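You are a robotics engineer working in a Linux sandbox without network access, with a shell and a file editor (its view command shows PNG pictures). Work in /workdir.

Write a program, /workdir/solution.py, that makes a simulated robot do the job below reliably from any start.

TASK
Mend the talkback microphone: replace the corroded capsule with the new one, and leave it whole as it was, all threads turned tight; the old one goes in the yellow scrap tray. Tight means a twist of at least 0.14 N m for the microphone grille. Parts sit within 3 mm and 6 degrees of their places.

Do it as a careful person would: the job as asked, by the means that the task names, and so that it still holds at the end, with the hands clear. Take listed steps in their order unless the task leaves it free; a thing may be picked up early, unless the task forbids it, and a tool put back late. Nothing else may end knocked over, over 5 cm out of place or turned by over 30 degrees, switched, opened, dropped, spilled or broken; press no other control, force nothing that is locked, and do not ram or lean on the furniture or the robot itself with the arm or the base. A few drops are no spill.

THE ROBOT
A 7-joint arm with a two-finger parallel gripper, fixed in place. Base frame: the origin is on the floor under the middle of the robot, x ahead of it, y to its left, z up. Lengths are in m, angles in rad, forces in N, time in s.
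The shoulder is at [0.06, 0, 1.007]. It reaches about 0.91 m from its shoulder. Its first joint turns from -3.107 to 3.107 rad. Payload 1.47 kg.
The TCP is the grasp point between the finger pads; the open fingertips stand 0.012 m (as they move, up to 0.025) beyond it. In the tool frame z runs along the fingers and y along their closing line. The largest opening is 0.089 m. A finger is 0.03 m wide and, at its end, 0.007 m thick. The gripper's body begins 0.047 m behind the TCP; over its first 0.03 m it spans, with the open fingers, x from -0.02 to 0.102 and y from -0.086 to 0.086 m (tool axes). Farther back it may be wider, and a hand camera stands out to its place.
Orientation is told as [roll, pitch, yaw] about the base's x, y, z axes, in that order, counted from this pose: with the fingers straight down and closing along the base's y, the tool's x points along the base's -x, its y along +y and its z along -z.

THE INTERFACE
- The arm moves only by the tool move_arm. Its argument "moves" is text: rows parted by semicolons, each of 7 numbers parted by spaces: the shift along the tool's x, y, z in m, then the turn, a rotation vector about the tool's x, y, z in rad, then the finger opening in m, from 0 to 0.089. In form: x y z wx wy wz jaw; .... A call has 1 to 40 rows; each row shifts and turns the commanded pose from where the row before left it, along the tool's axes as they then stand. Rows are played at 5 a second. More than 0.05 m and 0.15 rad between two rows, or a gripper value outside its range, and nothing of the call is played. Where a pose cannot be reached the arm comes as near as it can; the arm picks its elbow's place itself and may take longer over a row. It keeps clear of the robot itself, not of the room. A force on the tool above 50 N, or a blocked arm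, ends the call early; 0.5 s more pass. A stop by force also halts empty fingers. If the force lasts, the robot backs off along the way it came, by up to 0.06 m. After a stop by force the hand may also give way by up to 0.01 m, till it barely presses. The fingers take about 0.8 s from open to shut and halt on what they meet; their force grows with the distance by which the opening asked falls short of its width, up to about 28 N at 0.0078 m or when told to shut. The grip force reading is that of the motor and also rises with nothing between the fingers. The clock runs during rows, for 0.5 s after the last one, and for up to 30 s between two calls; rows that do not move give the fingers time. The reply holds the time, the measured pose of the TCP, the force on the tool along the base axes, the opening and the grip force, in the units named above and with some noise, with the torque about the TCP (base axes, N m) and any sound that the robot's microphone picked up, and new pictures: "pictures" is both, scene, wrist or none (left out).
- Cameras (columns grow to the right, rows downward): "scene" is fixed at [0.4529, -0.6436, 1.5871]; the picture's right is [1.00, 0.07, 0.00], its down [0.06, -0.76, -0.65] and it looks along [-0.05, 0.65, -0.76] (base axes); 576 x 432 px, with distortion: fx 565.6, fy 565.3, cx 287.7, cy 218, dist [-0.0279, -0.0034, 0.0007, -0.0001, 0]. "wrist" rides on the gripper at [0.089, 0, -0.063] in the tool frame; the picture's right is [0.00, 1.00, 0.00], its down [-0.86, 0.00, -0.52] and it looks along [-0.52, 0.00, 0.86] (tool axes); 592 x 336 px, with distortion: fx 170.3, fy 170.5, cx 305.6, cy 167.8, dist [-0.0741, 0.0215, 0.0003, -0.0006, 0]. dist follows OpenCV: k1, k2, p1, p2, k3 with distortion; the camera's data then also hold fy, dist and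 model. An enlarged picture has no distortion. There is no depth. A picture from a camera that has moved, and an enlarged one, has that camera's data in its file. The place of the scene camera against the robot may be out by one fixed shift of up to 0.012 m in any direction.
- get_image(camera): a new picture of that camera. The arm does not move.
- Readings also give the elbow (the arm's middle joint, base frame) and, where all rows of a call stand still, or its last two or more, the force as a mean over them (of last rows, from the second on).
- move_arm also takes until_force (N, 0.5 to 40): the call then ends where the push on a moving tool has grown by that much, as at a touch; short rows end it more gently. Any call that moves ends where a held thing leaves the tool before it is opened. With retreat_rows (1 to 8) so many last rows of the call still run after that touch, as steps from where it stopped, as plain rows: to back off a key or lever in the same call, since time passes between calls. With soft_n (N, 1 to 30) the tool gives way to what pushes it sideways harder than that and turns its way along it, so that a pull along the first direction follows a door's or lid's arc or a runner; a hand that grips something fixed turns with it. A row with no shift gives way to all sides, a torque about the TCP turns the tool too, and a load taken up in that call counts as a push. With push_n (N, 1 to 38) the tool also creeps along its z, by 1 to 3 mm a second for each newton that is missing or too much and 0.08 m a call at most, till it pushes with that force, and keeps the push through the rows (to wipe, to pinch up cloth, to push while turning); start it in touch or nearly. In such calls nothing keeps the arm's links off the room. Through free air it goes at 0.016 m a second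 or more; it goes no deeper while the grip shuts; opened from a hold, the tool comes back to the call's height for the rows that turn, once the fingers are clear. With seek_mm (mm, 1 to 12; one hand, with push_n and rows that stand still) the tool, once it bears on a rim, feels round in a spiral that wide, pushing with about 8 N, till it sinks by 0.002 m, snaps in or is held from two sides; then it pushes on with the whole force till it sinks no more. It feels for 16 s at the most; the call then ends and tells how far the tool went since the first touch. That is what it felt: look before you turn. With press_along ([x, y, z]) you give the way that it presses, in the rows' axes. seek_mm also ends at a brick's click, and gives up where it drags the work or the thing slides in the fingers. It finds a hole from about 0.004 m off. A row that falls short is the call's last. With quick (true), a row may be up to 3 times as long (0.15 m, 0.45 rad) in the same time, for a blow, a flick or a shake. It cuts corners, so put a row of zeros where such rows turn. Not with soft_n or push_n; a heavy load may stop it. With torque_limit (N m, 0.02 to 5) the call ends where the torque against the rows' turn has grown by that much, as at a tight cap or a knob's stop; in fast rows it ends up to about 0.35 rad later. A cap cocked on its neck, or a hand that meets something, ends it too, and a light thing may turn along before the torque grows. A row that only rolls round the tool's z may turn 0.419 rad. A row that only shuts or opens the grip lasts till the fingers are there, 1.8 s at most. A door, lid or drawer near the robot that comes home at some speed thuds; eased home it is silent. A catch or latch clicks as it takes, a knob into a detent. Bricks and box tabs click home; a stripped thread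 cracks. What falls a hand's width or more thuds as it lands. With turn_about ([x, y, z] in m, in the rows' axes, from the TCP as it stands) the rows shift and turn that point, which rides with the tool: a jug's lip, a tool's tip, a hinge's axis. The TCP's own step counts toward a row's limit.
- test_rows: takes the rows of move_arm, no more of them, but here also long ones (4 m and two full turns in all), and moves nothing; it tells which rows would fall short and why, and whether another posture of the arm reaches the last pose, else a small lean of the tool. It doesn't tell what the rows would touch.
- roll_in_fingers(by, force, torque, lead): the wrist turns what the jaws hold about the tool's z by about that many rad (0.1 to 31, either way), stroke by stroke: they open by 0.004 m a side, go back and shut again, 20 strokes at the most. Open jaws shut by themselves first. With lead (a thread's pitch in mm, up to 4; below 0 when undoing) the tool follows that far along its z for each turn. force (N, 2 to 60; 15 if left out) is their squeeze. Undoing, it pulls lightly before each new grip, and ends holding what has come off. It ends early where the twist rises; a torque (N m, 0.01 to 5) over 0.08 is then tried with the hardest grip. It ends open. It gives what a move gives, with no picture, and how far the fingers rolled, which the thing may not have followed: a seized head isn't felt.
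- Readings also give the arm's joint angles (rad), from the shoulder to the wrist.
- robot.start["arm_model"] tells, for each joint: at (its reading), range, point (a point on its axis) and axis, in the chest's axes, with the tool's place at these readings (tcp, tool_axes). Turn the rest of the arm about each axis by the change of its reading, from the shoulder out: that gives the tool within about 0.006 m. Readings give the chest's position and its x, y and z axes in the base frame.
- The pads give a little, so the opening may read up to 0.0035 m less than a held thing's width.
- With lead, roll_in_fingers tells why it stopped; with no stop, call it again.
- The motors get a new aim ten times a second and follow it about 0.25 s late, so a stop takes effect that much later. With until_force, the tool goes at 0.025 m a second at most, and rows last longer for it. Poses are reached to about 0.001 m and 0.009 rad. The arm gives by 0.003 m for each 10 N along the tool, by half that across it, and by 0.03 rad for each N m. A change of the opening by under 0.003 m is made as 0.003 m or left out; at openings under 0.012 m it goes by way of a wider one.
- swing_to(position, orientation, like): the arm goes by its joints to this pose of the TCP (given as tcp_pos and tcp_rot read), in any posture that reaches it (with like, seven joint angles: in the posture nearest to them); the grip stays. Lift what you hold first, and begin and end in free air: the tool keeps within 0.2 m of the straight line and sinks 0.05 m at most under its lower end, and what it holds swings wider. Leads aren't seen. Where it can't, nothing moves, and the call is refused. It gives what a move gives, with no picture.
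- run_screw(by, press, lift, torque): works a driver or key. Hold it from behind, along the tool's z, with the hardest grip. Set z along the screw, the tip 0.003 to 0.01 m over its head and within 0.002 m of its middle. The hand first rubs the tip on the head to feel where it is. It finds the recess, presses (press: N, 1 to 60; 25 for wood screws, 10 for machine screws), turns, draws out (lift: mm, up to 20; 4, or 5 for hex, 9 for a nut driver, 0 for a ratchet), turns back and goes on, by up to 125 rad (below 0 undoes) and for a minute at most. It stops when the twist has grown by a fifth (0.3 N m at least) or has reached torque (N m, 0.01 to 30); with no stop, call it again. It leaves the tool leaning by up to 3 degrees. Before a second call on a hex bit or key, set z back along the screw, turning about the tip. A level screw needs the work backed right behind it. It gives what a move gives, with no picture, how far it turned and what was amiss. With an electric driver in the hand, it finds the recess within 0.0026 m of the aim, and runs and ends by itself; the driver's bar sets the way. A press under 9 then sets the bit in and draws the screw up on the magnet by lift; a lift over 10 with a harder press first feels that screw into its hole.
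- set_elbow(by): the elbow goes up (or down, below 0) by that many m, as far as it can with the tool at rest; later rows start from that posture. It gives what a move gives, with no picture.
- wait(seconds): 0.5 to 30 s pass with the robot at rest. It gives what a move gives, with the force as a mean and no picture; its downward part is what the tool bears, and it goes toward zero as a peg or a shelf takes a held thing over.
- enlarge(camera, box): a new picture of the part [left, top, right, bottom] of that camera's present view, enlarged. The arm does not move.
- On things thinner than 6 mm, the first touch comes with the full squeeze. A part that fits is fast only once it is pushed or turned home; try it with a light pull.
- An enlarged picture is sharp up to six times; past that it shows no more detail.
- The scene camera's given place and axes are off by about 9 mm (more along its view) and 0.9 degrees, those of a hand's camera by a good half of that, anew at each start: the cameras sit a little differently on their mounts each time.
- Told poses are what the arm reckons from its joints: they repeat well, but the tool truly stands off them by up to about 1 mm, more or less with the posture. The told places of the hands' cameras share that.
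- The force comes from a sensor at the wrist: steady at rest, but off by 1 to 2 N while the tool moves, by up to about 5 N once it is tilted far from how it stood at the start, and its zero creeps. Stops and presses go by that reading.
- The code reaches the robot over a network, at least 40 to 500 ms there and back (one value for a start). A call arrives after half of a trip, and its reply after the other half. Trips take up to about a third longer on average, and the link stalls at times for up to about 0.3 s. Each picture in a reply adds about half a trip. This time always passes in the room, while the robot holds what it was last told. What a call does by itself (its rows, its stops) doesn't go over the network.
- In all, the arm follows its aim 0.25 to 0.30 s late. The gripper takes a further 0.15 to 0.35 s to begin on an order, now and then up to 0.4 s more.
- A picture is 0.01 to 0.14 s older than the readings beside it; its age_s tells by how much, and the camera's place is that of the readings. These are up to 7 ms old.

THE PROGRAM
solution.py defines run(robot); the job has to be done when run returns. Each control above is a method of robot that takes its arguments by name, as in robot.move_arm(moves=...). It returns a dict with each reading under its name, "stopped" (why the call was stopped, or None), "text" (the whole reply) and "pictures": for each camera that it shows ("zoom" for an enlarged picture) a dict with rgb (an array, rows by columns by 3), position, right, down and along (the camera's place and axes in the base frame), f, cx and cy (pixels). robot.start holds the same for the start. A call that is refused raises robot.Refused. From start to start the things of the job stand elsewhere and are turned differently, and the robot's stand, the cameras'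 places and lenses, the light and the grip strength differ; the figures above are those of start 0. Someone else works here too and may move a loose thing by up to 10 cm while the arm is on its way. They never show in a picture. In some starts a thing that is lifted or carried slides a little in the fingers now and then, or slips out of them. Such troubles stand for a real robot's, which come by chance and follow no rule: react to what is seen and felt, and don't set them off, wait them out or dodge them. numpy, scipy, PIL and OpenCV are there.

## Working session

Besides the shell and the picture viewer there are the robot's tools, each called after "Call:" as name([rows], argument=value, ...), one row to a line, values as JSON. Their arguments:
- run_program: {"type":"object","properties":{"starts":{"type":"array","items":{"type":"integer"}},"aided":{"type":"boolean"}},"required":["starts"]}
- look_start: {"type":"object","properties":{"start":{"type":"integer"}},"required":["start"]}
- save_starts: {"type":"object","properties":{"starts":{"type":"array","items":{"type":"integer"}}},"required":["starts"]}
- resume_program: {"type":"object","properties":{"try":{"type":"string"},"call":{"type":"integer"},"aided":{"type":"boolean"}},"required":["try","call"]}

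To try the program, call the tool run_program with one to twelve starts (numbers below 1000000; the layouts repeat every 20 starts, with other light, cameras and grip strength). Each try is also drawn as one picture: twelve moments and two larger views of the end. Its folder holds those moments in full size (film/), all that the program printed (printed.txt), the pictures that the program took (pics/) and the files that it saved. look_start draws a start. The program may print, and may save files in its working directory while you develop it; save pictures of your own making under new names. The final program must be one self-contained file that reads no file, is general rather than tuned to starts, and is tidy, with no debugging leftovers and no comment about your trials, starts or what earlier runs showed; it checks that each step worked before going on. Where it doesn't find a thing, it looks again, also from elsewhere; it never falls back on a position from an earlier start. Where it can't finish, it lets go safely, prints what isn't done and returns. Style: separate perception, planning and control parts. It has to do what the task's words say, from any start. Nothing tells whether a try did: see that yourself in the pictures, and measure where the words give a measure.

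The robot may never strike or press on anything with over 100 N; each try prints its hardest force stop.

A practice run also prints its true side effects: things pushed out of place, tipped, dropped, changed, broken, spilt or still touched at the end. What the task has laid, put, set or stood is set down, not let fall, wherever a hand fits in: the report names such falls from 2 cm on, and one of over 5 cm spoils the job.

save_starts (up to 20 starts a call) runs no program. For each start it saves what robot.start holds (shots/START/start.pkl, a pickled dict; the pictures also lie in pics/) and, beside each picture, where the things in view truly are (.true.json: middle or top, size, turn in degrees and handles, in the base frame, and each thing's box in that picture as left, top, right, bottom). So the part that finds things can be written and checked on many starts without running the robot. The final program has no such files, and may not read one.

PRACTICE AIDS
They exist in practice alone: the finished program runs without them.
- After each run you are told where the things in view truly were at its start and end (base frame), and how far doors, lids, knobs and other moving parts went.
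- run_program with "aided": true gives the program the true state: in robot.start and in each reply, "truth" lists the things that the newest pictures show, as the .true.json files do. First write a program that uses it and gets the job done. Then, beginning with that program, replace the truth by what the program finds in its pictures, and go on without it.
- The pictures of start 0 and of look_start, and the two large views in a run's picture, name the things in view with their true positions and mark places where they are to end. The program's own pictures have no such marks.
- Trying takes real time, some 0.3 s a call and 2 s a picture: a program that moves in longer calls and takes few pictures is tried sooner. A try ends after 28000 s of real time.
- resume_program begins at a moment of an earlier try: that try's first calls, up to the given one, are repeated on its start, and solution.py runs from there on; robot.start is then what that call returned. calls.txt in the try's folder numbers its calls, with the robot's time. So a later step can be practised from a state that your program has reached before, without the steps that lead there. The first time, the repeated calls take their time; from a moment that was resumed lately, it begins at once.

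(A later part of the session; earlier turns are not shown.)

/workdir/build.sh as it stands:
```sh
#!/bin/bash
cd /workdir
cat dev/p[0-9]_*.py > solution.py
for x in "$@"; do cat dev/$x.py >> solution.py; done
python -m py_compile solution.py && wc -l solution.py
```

```bash
cd /workdir && sed -n 1010,1514p solution.py
```

```text
    def visit(self, thing, guess, side):
        over = at_height(thing.solid.middle(guess), self.height)
        self.arm.travel(viewpoint(over, self.microphone.pose.point, side), self.height)
        return self.inspect(thing, guess, 0.025)

    def guesses(self, thing, views, poses):
        """Where wide views suggest the thing to be, apart from what is known to stand there."""
        found = [guess for view in views
                 for guess in candidates(thing, view, self.chart.centre, self.chart.HALF, poses, 30 if thing.lying else 8)]
        taken = [other for other in self.others(thing) if other not in (self.tray, self.microphone)]
        return [(score, pose) for score, pose in sorted(found, key=lambda guess: -guess[0])
                if score > 0.25 and level_distance(pose.point, ARM_ROOT) < 0.82
                and all(level_distance(thing.solid.middle(pose), other.middle) > other.solid.radius for other in taken)]

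    def find(self, thing):
        """Looks for a thing where it was last seen, and then from more and more places."""
        centre = self.microphone.pose.point if thing.pose is None else thing.middle
        if thing.pose is not None and self.visit(thing, thing.pose, 1):
            return
        stations = [(place, wrist) for place in lookouts(self.chart, centre, 5) for wrist in (-1.6, 1.6)]
        tried = []
        for number, (place, wrist) in enumerate(stations):
            self.arm.travel(hand(at_height(place, self.height), yaw_for(place, wrist)), self.height)
            views = [self.look()] + [self.eyes.scene() for _ in range(number % 4 == 1)]
            for _, guess in self.guesses(thing, views, thing.standing + thing.lying)[:2]:
                visits = sum(level_distance(guess.point, point) < 0.025 for point in tried)
                tried.append(guess.point)
                if visits < 2 and self.visit(thing, guess, (-1) ** (visits + 1)):
                    return
        raise Setback(f"the {thing.name} is not to be found")

    def take_stock(self, view, skip):
        """Follows up the neighbours that are no longer where they were. Tells whether there were any."""
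        moved = False
        for thing in self.others(skip):
            if (thing not in (self.microphone, self.old) and level_distance(thing.middle, view.eye.point) < 0.3
                    and view.shows(view.project(thing.hull)).all()):
                place = at_height(thing.middle, self.bench)
                here = sweep(thing, view, [thing.pose.shifted(-place)], place, 0.01)[0]
                score, pose = (candidates(thing, view, place, 0.13, thing.standing) or [(0.0, None)])[0]
                if score > max(0.5, here + 0.25):
                    thing.pose, moved = pose, True
        return moved

    def plan(self, thing, options, opening):
        tool = Room(self.chart, self.others(thing)).best(list(options), opening, self.height)
        require(tool is not None, f"there is no way to get at the {thing.name} or its place")
        return tool

    def close_on(self, part, **options):
        """Takes a firm grip on a hard part, and the lightest that bears on a soft one."""
        for squash in (0.0022, 0.0027, 0.0033) if part.soft else (0.012,):
            if self.arm.jaw < part.width:
                self.arm.set_jaw(part.width + 0.006)
            self.arm.set_jaw(part.width - squash, **options)
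            if self.arm.squeeze > 0.5 and abs(self.arm.opening - part.width) < 0.005:
                return
        raise Setback(f"the fingers did not close on the {part.name}")

    def squared(self, part, pose):
        """Where a part that had this pose is once the fingers have closed on it."""
        return pose.shifted(-self.arm.tool.axes[:, 1] * self.arm.tool.local(part.solid.middle(pose))[1])

    def grip_across(self, part, angle, **options):
        """Grips once more at another angle, so that part and hand are in line both ways."""
        self.arm.set_jaw(part.width + 0.012)
        self.arm.roll(angle, 0.4)
        self.close_on(part, **options)

    def hold(self, part, pose):
        """Notes that the part, which had this pose, is now in the fingers, and lifts it."""
        self.held, self.grip = part, self.arm.tool.inverse().carry(self.squared(part, pose))
        self.arm.rise(self.height)
        self.check_hold()

    def check_hold(self):
        require(self.arm.squeeze > (0.25 if self.held.soft else 5), f"the {self.held.name} is no longer in the fingers")

    def pick(self, part, to_stand):
        """Picks a part off the bench, looking again on the way down in case it is moved."""
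        opening = part.width + 0.024
        self.arm.set_jaw(opening)
        self.find(part)
        self.take_stock(self.look(), part)
        tool = self.plan(part, grasps(part, to_stand), opening)
        self.arm.travel(drawn_in(tool.shifted(UP * (part.solid.height + 0.02))), self.height)
        pose, match, _ = refine(part.solid, part.pose, self.look_at(part, part.pose, 0.015))
        require(match > 0.42, f"the {part.name} is not where it was")
        tool = tool.shifted(at_height(part.solid.middle(pose) - part.middle, 0))
        require(not self.arm.lower(tool, 4), f"the hand touched something near the {part.name}")
        self.close_on(part)
        angle = Room(self.chart, self.others(part)).quarter_turn(self.arm.tool, self.arm.wrist, part.width + 0.012)
        if to_stand and angle and pose.axis @ tool.axis < -0.99 and pose.lean < 0.1:
            pose = self.squared(part, pose)
            self.grip_across(part, angle)
        self.hold(part, pose)

    def set_down(self, tool):
        """Lowers the held part until it bears, and only then lets go. Tells whether it did."""
        part = self.held
        self.check_hold()
        if not self.arm.lower(tool.shifted(-0.007 * UP), 2) or self.arm.tool.point[2] > tool.point[2] + 0.028:
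            self.arm.rise(self.height)
            return False
        part.pose = tool.shifted(at_height(self.arm.tool.point - tool.point, 0)).carry(self.grip)
        self.arm.set_jaw(part.width + 0.012)
        self.held = None
        self.arm.rise(self.height)
        return True

    def park(self):
        """Stands the held part on a free place of the bench."""
        part = self.held
        for _ in range(TRIES):
            places = Room(self.chart, self.others(part)).parking_places(self.microphone.pose.point)
            tool = self.plan(part, ((cost + 0.05 * rank, tool) for rank, place in enumerate(places) for cost, tool
                                    in set_downs(part, self.grip, place, [righting(self.grip)[0]])), part.width + 0.012)
            place = at_height(part.solid.middle(tool.carry(self.grip)), self.bench)
            self.arm.travel(descent(tool, self.height)[0], self.height)
            view = self.look()
            if self.take_stock(view, part):
                continue
            if is_bare(view, place, 0.035):
                self.arm.follow(descent(tool.shifted(0.035 * UP), self.height), 0.011)
                if self.set_down(tool):
                    return
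            self.chart.doubt(place)
        raise Setback(f"there is no free place for the {part.name}")

    def fetch(self, part):
        """Takes a part so that it hangs upright; if need be it is first stood up, or stood nearer."""
        for _ in range(4):
            self.pick(part, True)
            if self.grip.axis[2] < -0.99:
                return
            self.park()
        raise Setback(f"the {part.name} will not stand upright")

    def clear_hand(self):
        """Gets the hand empty and up: a carried part is set down, anything else is let go where it is."""
        if self.held:
            self.arm.set_jaw(min(self.arm.jaw, self.held.width - 0.007))
            if self.arm.squeeze > 2:
                return self.park()
            self.held.pose = upright(at_height(self.arm.tool.point, self.bench))
            self.held = None
        elif self.arm.jaw > 0:
            self.arm.set_jaw(self.arm.opening + 0.012)
        self.arm.rise(self.height)


class Mender(Handler):
    """Works on the microphone. `crown` is the felt height of its top, None when that may have changed;
    `bias` leads from its axis as the camera sees it to its axis as the fingers feel it."""

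    def __init__(self, robot):
        super().__init__(robot)
        self.crown, self.bias = None, np.zeros(3)
        self.untouched = {self.grille, self.liner, self.old}

    def hover(self, point, wrist):
        self.arm.travel(hand(at_height(point, self.height), yaw_for(point, wrist)), self.height)

    def sight_microphone(self):
        """A rough place of the microphone's foot, from two directions."""
        views, self.eyes.first = self.eyes.first, []
        lines, start = [], bearing(self.arm.tool.point - ARM_ROOT)
        for number, swing in enumerate((0, -0.5, -0.5, 0.5, 0.5, -1.0, -1.0, 1.0, 1.0, 0)):
            for view in views:
                score, pose = spot_microphone(self.microphone, view)
                lines += [(score, view.eye.point, pose.point)] if score > 0.5 else []
            foot = pinpoint(lines)
            if foot is not None:
                return foot
            self.hover(ARM_ROOT + 0.4 * heading(start + swing), 1.6 * (-1) ** number)
            views = [self.eyes.wide(), self.eyes.scene()]
        raise Setback("the microphone is not to be seen")

    def touch_top(self, point, lowest):
        """Lowers the shut fingers onto the microphone, and gives the height at which their tips bear."""
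        self.arm.set_jaw(0)
        tool = Pose(at_height(point, lowest + fingertip(0)), hand(point, attitude(self.arm.tool)[0]).axes)
        require(self.arm.lower(tool, 2), "the fingers did not meet the microphone")
        return self.arm.tool.point[2] - fingertip(0) + 0.0005

    def survey(self):
        """Finds the microphone, takes the bench's level from its top, and checks the wrist camera's
        mount against it from four sides. The same views give the chart and the other things."""
        self.arm.set_jaw(WIDEST)
        foot = self.sight_microphone()
        self.height = foot[2] + WHOLE.height + 0.09
        views = []
        for wrist in (1.6, -1.6):
            self.hover(foot, wrist)
            views.append(self.eyes.wide())
        self.eyes.wrist.wood = wood_around(views, foot)
        guesses = [sweep(self.microphone, view, self.microphone.standing, foot, 0.07) for view in views]
        require(min(score for score, _ in guesses) > 0.45, "the microphone is not where it seemed to be")
        foot = crossing([(view.eye.point, pose.point) for view, (_, pose) in zip(views, guesses)])
        self.bench = self.touch_top(foot, foot[2] + WHOLE.height - 0.06) - WHOLE.height
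        self.crown, self.height = WHOLE.height, self.bench + WHOLE.height + HEADROOM
        pose = upright(at_height(foot, self.bench))
        self.arm.rise(self.height)
        self.arm.set_jaw(WIDEST)
        close = []
        for wrist in (-2.35, -0.8, 0.8, 2.35):
            self.hover(foot, wrist)
            views.append(self.eyes.wide())
            close.append(self.eyes.close_up(pose.place(WHOLE.hull), 0.015))
        scene = self.eyes.scene()
        self.eyes.wrist.wood, self.eyes.room.wood = wood_around(views, pose.point), wood_around([scene], pose.point)
        self.eyes.wrist.mount = upright((0, 0, 0))
        for reach in (0.012, 0.005):
            fit = align(WHOLE, pose, close, [0.01, 0.01, 0, 0, 0, 0], reach=reach, mount_slack=[0.005] * 3 + [0.01] * 3)
            pose = fit.pose
        require(fit.match > 0.45 and level_distance(pose.point, foot) < 0.01, "the microphone could not be made out")
        self.microphone.pose, self.chart = pose, Chart(pose.point)
        for view in views:
            view.hide_microphone(pose)
            self.chart.add(view)
        self.chart.forget(self.microphone)
        for thing in (self.tray, self.new):
            guesses = self.guesses(thing, views, thing.standing)
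            thing.pose = guesses[0][1] if guesses else None
            if not guesses or guesses[0][0] < 0.55:
                self.find(thing)
            self.chart.forget(thing)

    def face_microphone(self, wrist):
        """Hovers over the microphone and finds its axis, whatever part is uppermost."""
        for _ in range(4):
            pose = self.microphone.pose
            self.hover(pose.point, wrist)
            view = self.masked(self.eyes.close_up(pose.place(WHOLE.hull[WHOLE.hull[:, 2] > 0.09]), 0.008))
            fit = max((align(solid, pose, [view], [0.003, 0.003, 0, 0, 0, 0])
                       for solid in (WHOLE, WITH_LINER, WITH_OLD, WITH_NEW, BARE)), key=lambda fit: fit.match)
            if fit.match > 0.4:
                if level_distance(fit.pose.point, pose.point) < 0.0015:
                    return pose.point + self.bias
                self.microphone.pose = fit.pose
            else:
                bare = Thing("microphone", BARE)
                score, pose = sweep(bare, self.masked(self.eyes.wide()), bare.standing, pose.point, 0.13)
                if score > 0.4:
                    self.microphone.pose = pose
                wrist = np.clip(wrist - 0.8 * np.sign(wrist + 1e-6), -STROKE, STROKE)
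        raise Setback("the microphone could not be made out")

    def feel_crown(self):
        if self.crown is None:
            self.arm.set_jaw(0.06)
            foot = self.face_microphone(np.clip(self.arm.wrist, -2.4, 2.4))
            self.crown = self.touch_top(foot, self.bench + DECK - 0.003) - self.bench
            self.arm.rise(self.height)
        return self.crown

    def is_on(self, part):
        return self.feel_crown() > part.below + 0.004

    def grip_height(self, part, top):
        """The TCP's height for a deep grip on a part whose top stands so high on the microphone."""
        return self.bench + top - part.solid.height + TIP_GAP + fingertip(part.width)

    def seize(self, part, top, wrist):
        """Grips a part on the microphone, yielding to its axis. Gives the twist that the empty hand read."""
        self.arm.set_jaw(part.width + 0.02)
        foot = self.face_microphone(wrist)
        tool = hand(at_height(foot, self.grip_height(part, top)), attitude(self.arm.tool)[0])
        self.crown = None
        require(not self.arm.lower(tool, 4), f"the hand touched something near the {part.name}")
        idle = self.arm.twist
        self.close_on(part, soft_n=1)
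        return idle

    def note_axis(self, points):
        self.bias = at_height(np.mean(points, 0) - self.microphone.pose.point, 0)

    def regrip(self, wrist, height):
        """Lets go of the grille, turns the hand back and grips again. Gives the twist that the empty hand read."""
        axis = self.arm.tool.point
        self.arm.set_jaw(self.grille.width + 0.014)
        self.arm.roll(wrist - self.arm.wrist, 0.4)
        self.arm.follow([hand(at_height(axis, height), attitude(self.arm.tool)[0])], 0.006)
        idle = self.arm.twist
        self.close_on(self.grille, soft_n=1)
        return idle

    def follows_pull(self, rise):
        """Whether what is gripped comes along with a light pull; if not, the pull is eased."""
        height = self.arm.tool.point[2]
        self.arm.nudge(rise=rise)
        if self.arm.tool.point[2] > height + 0.4 * rise:
            return True
        self.arm.nudge(rise=-rise)
        return False

    def unscrew(self):
        """Turns the grille, stroke by stroke, until it follows a light pull."""
        centres = []
        for _ in range(9):
            self.arm.roll(-STROKE - self.arm.wrist, 0.14, soft_n=2)
            centres.append(self.arm.tool.point)
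            if self.follows_pull(0.004):
                return self.note_axis(centres)
            self.regrip(STROKE, centres[-1][2])
        raise Setback("the grille does not come off its thread")

    def unplug(self):
        """Pulls a capsule off its peg, twisting it rather than lifting the microphone."""
        height, idle = self.arm.tool.point[2], self.arm.lift
        for step in range(18):
            if idle - self.arm.lift < 13 + 0.4 * step:
                self.arm.nudge(rise=0.002)
            else:
                self.arm.nudge(roll=0.12 * (-1) ** step)
            if self.arm.tool.point[2] > height + 0.003:
                self.arm.nudge()
                if idle - self.arm.lift < 8:
                    return
                break
        self.arm.nudge(rise=height - self.arm.tool.point[2] - 0.0005 * (idle - self.arm.lift))
        raise Setback("the capsule does not come off its peg")

    def take_off(self, part):
        """Takes the uppermost part off the microphone; it ends in the hand."""
        top = min(self.feel_crown(), part.top + 0.03)
        if part in self.untouched and abs(top - part.top) < 0.002:
            part.top = top
            self.new.top = self.old.top
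        self.untouched.discard(part)
        self.seize(part, top, STROKE - 0.2 if part is self.grille else 0.0)
        if part is self.grille:
            self.unscrew()
        elif not part.soft:
            self.unplug()
        self.hold(part, upright(self.arm.tool.point - UP * (TIP_GAP + fingertip(part.width))))

    def strip(self, part):
        """Takes a part off the microphone and stands it on the bench."""
        if self.is_on(part):
            self.take_off(part)
            self.park()
            require(not self.is_on(part), f"the {part.name} is still on the microphone")

    def in_tray(self):
        return self.old.pose is not None and (np.abs(self.tray.pose.local(self.old.middle)[:2]) < (0.042, 0.037)).all()

    def discard(self):
        """Sets the held capsule down in the tray."""
        for _ in range(4):
            self.find(self.tray)
            seen = self.tray.pose.point
            places = seen + TRAY_FLOOR * UP + grid(0.012, 0.012)
            tool = self.plan(self.old, ((cost + 20 * level_distance(place, seen), tool) for place in places
                                        for cost, tool in set_downs(self.old, self.grip, place, PITCHES[:4])), self.old.width + 0.012)
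            self.arm.travel(drawn_in(tool.shifted(0.06 * UP)), self.height)
            if (self.inspect(self.tray, self.tray.pose, 0.015) and level_distance(self.tray.pose.point, seen) < 0.01
                    and self.set_down(tool)):
                return self.find(self.tray)
        raise Setback("the corroded capsule could not be set down in the tray")

    def remove_capsule(self):
        if self.is_on(self.old):
            self.take_off(self.old)
            self.discard()
            require(not self.is_on(self.old), "the corroded capsule is still on the microphone")

    def scrap(self):
        """Sees to it that the corroded capsule is in the tray."""
        if not self.in_tray():
            self.find(self.tray)
            self.find(self.old)
        if not self.in_tray():
            self.pick(self.old, False)
            self.discard()
            require(self.in_tray(), "the corroded capsule is not in the tray")

    def offer(self, part, wrist, proud):
        """Lowers the held part onto the microphone's axis until it bears, no more than `proud` above its
        seat. Where it catches higher up, it is tried a little to each side. Gives how proud it stands."""
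        foot = self.face_microphone(wrist)
        self.check_hold()
        tool = hand((0, 0, 0), attitude(self.arm.tool)[0])
        seated = tool.shifted(foot + UP * part.top - tool.carry(self.grip).place(UP * part.solid.height))
        self.crown, force = None, 1.5 if part.soft else 2
        caught = self.arm.lower(seated.shifted(UP * (part.below + part.solid.height - part.top + 0.004)), force)
        for offset in [(0, 0, 0), (1, 0, 0), (-1, 0, 0), (0, 1, 0), (0, -1, 0), (2, 0, 0), (-2, 0, 0)]:
            aim = seated.shifted(0.0012 * seated.axes @ offset)
            if caught:
                self.arm.nudge(rise=0.005)
            self.arm.settle(Pose(at_height(aim.point, self.arm.tool.point[2]), aim.axes))
            caught = self.arm.lower(aim.shifted(-0.002 * UP), force)
            left = self.arm.tool.point[2] - seated.point[2]
            if left < proud:
                return left
        raise Setback(f"the {part.name} does not go onto the microphone")

    def let_go(self, part):
        """Leaves a part on the microphone."""
        self.arm.set_jaw(part.width + 0.016)
        part.pose = self.held = None
        self.arm.rise(self.height)

    def plug_in(self):
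        """Starts the new capsule on its peg, feeling for the peg if it bears on its end."""
        if self.offer(self.new, 0.0, 0.01) > 0.004:
            self.arm.press(12, seek_mm=3)
        self.arm.press(12, soft_n=2)

    def slip_on(self):
        """Sets the liner over the capsule, and eases it down if the grip makes it drag."""
        left = self.offer(self.liner, 0.0, 0.024)
        if left > 0.003:
            self.arm.lower(self.arm.tool.shifted(-left * UP), 4)

    def screw_on(self):
        """Runs the grille down its thread until the twist rises."""
        self.offer(self.grille, 0.2 - STROKE, 0.022)
        self.held = None
        for _ in range(8):
            if not self.arm.roll(STROKE - self.arm.wrist, 0.14, push_n=4, soft_n=2, torque_limit=0.1):
                return
            self.regrip(-STROKE, self.grip_height(self.grille, self.grille.top + 0.005))

    def mount(self, part, put_on, tolerance):
        """Puts a part on the microphone and feels that it is seated. If it sits askew, it first comes off again."""
        if not -0.003 < self.feel_crown() - part.top < tolerance:
            self.strip(part)
            part.pose = part.pose or self.microphone.pose
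            self.fetch(part)
            put_on()
            self.let_go(part)
            require(-0.003 < self.feel_crown() - part.top < tolerance, f"the {part.name} is not seated")

    def press_home(self):
        """Presses on the new capsule, harder and harder until it snaps home, and tries it with a light pull."""
        self.touch_top(self.face_microphone(-0.8), self.bench + self.new.top - 0.005)
        self.crown, self.arm.sounds, idle = None, "", self.arm.lift
        for force in (20, 26, 32, 38):
            if "snap" not in self.arm.sounds:
                self.arm.press(force, soft_n=2)
        for _ in range(6):
            if "snap" not in self.arm.sounds and self.arm.lift - idle < 43:
                self.arm.nudge(rise=-0.0015)
        self.arm.rise(self.height)
        self.seize(self.new, self.new.top, -0.8)
        self.grip_across(self.new, np.pi / 2, soft_n=1)
        self.note_axis([self.arm.tool.point])
        loose = self.follows_pull(0.002)
        self.let_go(self.new)
        require(not loose and self.feel_crown() < self.new.top + 0.002, "the new capsule is not home")

    def tighten(self):
        """Turns the grille in small steps until it takes more than the twist that counts as tight."""
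        idle = self.seize(self.grille, self.grille.top, -STROKE)
        for _ in range(150):
            if self.arm.wrist > STROKE:
                idle = self.regrip(-STROKE, self.arm.tool.point[2])
            self.arm.nudge(roll=0.05 if self.arm.twist - idle > 0.08 else 0.12)
            if self.arm.twist - idle >= TIGHT:
                print(f"The grille is tight at {self.arm.twist - idle:.2f} N m.")
                return self.let_go(self.grille)
        raise Setback("the grille does not tighten")

    def attempt(self, step, *details):
        """Tries a step until it works, and tells whether it did."""
        for _ in range(TRIES):
            try:
                self.clear_hand()
                step(*details)
                return True
            except (Setback, self.arm.robot.Refused) as trouble:
                print(f"Setback: {trouble}.")
                self.crown = None
        return False

    def withdraw(self):
        self.arm.set_jaw(WIDEST)
        self.arm.rise(self.height + 0.06)


def run(robot):
    mender = Mender(robot)
    steps = [("find the microphone, the tray and the new capsule", mender.survey),
             ("unscrew the grille", mender.strip, mender.grille),
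             ("lift off the liner", mender.strip, mender.liner),
             ("pull the corroded capsule", mender.remove_capsule),
             ("put the corroded capsule in the scrap tray", mender.scrap),
             ("set the new capsule on its peg", mender.mount, mender.new, mender.plug_in, 0.004),
             ("press the new capsule home", mender.press_home),
             ("put the liner back", mender.mount, mender.liner, mender.slip_on, 0.002),
             ("screw the grille on", mender.mount, mender.grille, mender.screw_on, 0.0015),
             ("turn the grille tight", mender.tighten)]
    undone = []
    for number, (name, step, *details) in enumerate(steps):
        if mender.attempt(step, *details):
            print(f"Done: {name}.")
        elif step == mender.scrap:
            undone.append(name)
        else:
            undone += [later[0] for later in steps[number:]]
            break
    if not mender.attempt(mender.withdraw):
        undone.append("get the hand clear")
    print("Not done: " + "; ".join(undone) + "." if undone else "The microphone is mended.")
```

```bash
cd /workdir && cat dev/debug_tail.py && ./build.sh debug_tail && wc -l solution.py && cat lg.sh ctx.sh
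```

```text
# ---- development only ----
import sys as _sys, pickle as _pickle, time as _time
_run = run
_KEYS={'talkback microphone':'mic','microphone grille':'gri','foam liner':'foam','new capsule':'new','corroded capsule':'old','yellow scrap tray':'tray'}
class _Spy:
    def __init__(s, robot): s.r=robot; s.start=robot.start; s.Refused=robot.Refused; s.n=0; s.T={}; s.last=robot.start; s.pics=0
    def __getattr__(s, name):
        def call(**kw):
            o=getattr(s.r,name)(**kw); s.n+=1
            f=_sys._getframe(1); chain=[]
            while f and f.f_code.co_name not in ('run','attempt'):
                if f.f_code.co_name not in ('play','<listcomp>'): chain.append(f.f_code.co_name)
                f=f.f_back
            t=''
            for x in o.get('truth') or []:
                k=_KEYS.get(x['name'])
                if k and not (k=='tray' and 'top' not in x):
                    v=(x.get('centre',x.get('top')),x['yaw'],x.get('tilt',0))
                    if s.T.get(k)!=v: t+=' |%s %s y%d t%d'%(k,*v)
                    s.T[k]=v
            tag='.'.join(chain[::-1][-4:])
            if name=='move_arm':
                s.last=o
                ex=[l[:70] for l in o['text'].split('\n') if not l.startswith(('time_s','tcp_','wrist_','mean force','opening','grasp_','joint','elbow','chest','truth'))]
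                print('#%d t%.0f %s p%s r%s F%s Tz%.2f o%.4f g%.1f j%.2f'%(s.n,o['time_s'],tag,o['tcp_pos'],np.round(o['tcp_rot'],2).tolist(),np.round(o.get('mean force',o['wrist_force']),1).tolist(),o['wrist_torque'][2],o['opening'],o['grasp_force'],o['joint angles'][6]),ex or '',t)
            else:
                pic=dict(list(o['pictures'].values())[0]); s.pics+=1
                _pickle.dump(dict(pic=pic,tcp=s.last['tcp_pos'],rot=s.last['tcp_rot'],opening=s.last['opening'],truth=o.get('truth'),tag=tag),open('%03d_%s.pkl'%(s.n,chain[2] if chain[1]=='look_at' else chain[1] if len(chain)>1 else 'x'),'wb'))
                print('#%d %s %s'%(s.n,tag,kw.get('box','')),t)
            return o
        return call
def _trace(name,show):
    f=globals()[name]
    def g(*a,**k):
        r=f(*a,**k); who=_sys._getframe(1).f_code.co_name
        if who=='<genexpr>': who=_sys._getframe(2).f_code.co_name
        if who in ('inspect','face_microphone','survey','take_stock','park','sight_microphone','pick'): print('   ',name,who,show(a,r))
        return r
    globals()[name]=g
_trace('align',lambda a,r:'h%.0f m%.2f n%d %s lean %.2f'%(a[0].height*1000,r.match,r.edges,r.pose.point.round(4),r.pose.lean))
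_trace('sweep',lambda a,r:'%s n%d %.2f %s'%(a[0].name,len(a[2]),r[0],r[1].point.round(4)))
_trace('recognise',lambda a,r:'%s %.2f %s lean %.2f yaw %.2f'%(a[0].name,r[0],a[0].solid.middle(r[1]).round(4),r[1].lean,bearing(r[1].axis)))
_trace('refine',lambda a,r:'%.2f %s'%(r.match,a[0].middle(r.pose).round(4)))
_trace('is_bare',lambda a,r:r); _trace('crossing',lambda a,r:r.round(4)); _trace('pinpoint',lambda a,r:r)
_trace('spot_microphone',lambda a,r:round(r[0],2))
def _method(cls,name,show):
    f=getattr(cls,name)
    def g(*a,**k):
        r=f(*a,**k); print('   ',name,show(a,r)); return r
    setattr(cls,name,g)
_method(Handler,'guesses',lambda a,r:(a[1].name,[(round(s,2),p.point[:2].round(3).tolist(),round(p.lean,1)) for s,p in r[:6]]))
_method(Handler,'plan',lambda a,r:(a[1].name,r.point.round(4),np.round(attitude(r),2),'gap %.3f'%Room(a[0].chart,a[0].others(a[1])).clearance(np.array([p.place(hand_points(a[3])) for p in descent(r,a[0].height)])).min()))
_method(Mender,'touch_top',lambda a,r:'%.4f over bench %.4f'%(r,r-(a[0].bench or 0)))
_method(Mender,'offer',lambda a,r:'%s left %.4f grip %s'%(a[1].name,r,a[0].grip.point.round(4)))
def run(robot):
    out=_sys.stdout; _sys.stdout=open('log.txt','w',buffering=1); t0=_time.process_time()
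    spy=_Spy(robot)
    try: _run(spy)
    except BaseException:
        import traceback; traceback.print_exc(file=_sys.stdout); out.write(traceback.format_exc()[-600:])
    _sys.stdout=out
    L=[l for l in open('log.txt') if l.startswith(('Setback','Not done','The '))]
    print(''.join(L[:10]+L[10:][-1:]),'calls',spy.n,'pics',spy.pics,'t',spy.last['time_s'],'cpu %.0f'%(_time.process_time()-t0))
1579 solution.py
1579 solution.py
#!/bin/bash
# lg.sh run from to [width]
sed -n "${2:-1},${3:-9999}p" runs/$1/log.txt | sed -e 's/stopped in row/SIR/; s/the force on the tool changed by as much as was ask[a-z;]* *[a-z]*/touch/; s/, /,/g; s/face_microphone/face/; s/take_off/off/' | cut -c1-${4:-175}
#!/bin/bash
# ctx.sh run before after [nth] : the lines round a setback
n=$(grep -n "^Setback" runs/$1/log.txt | sed -n "${4:-1}p" | cut -d: -f1)
./lg.sh $1 $((n-($2))) $((n+$3)) 400 | grep -v "align face" | sed -e 's/ Tz[^ ]*//; s/np.float64//g; s/ r\[-\?0.0[0-9]\?,-\?0.0[0-9]\?,/ y[/' | cut -c1-${5:-180}
```

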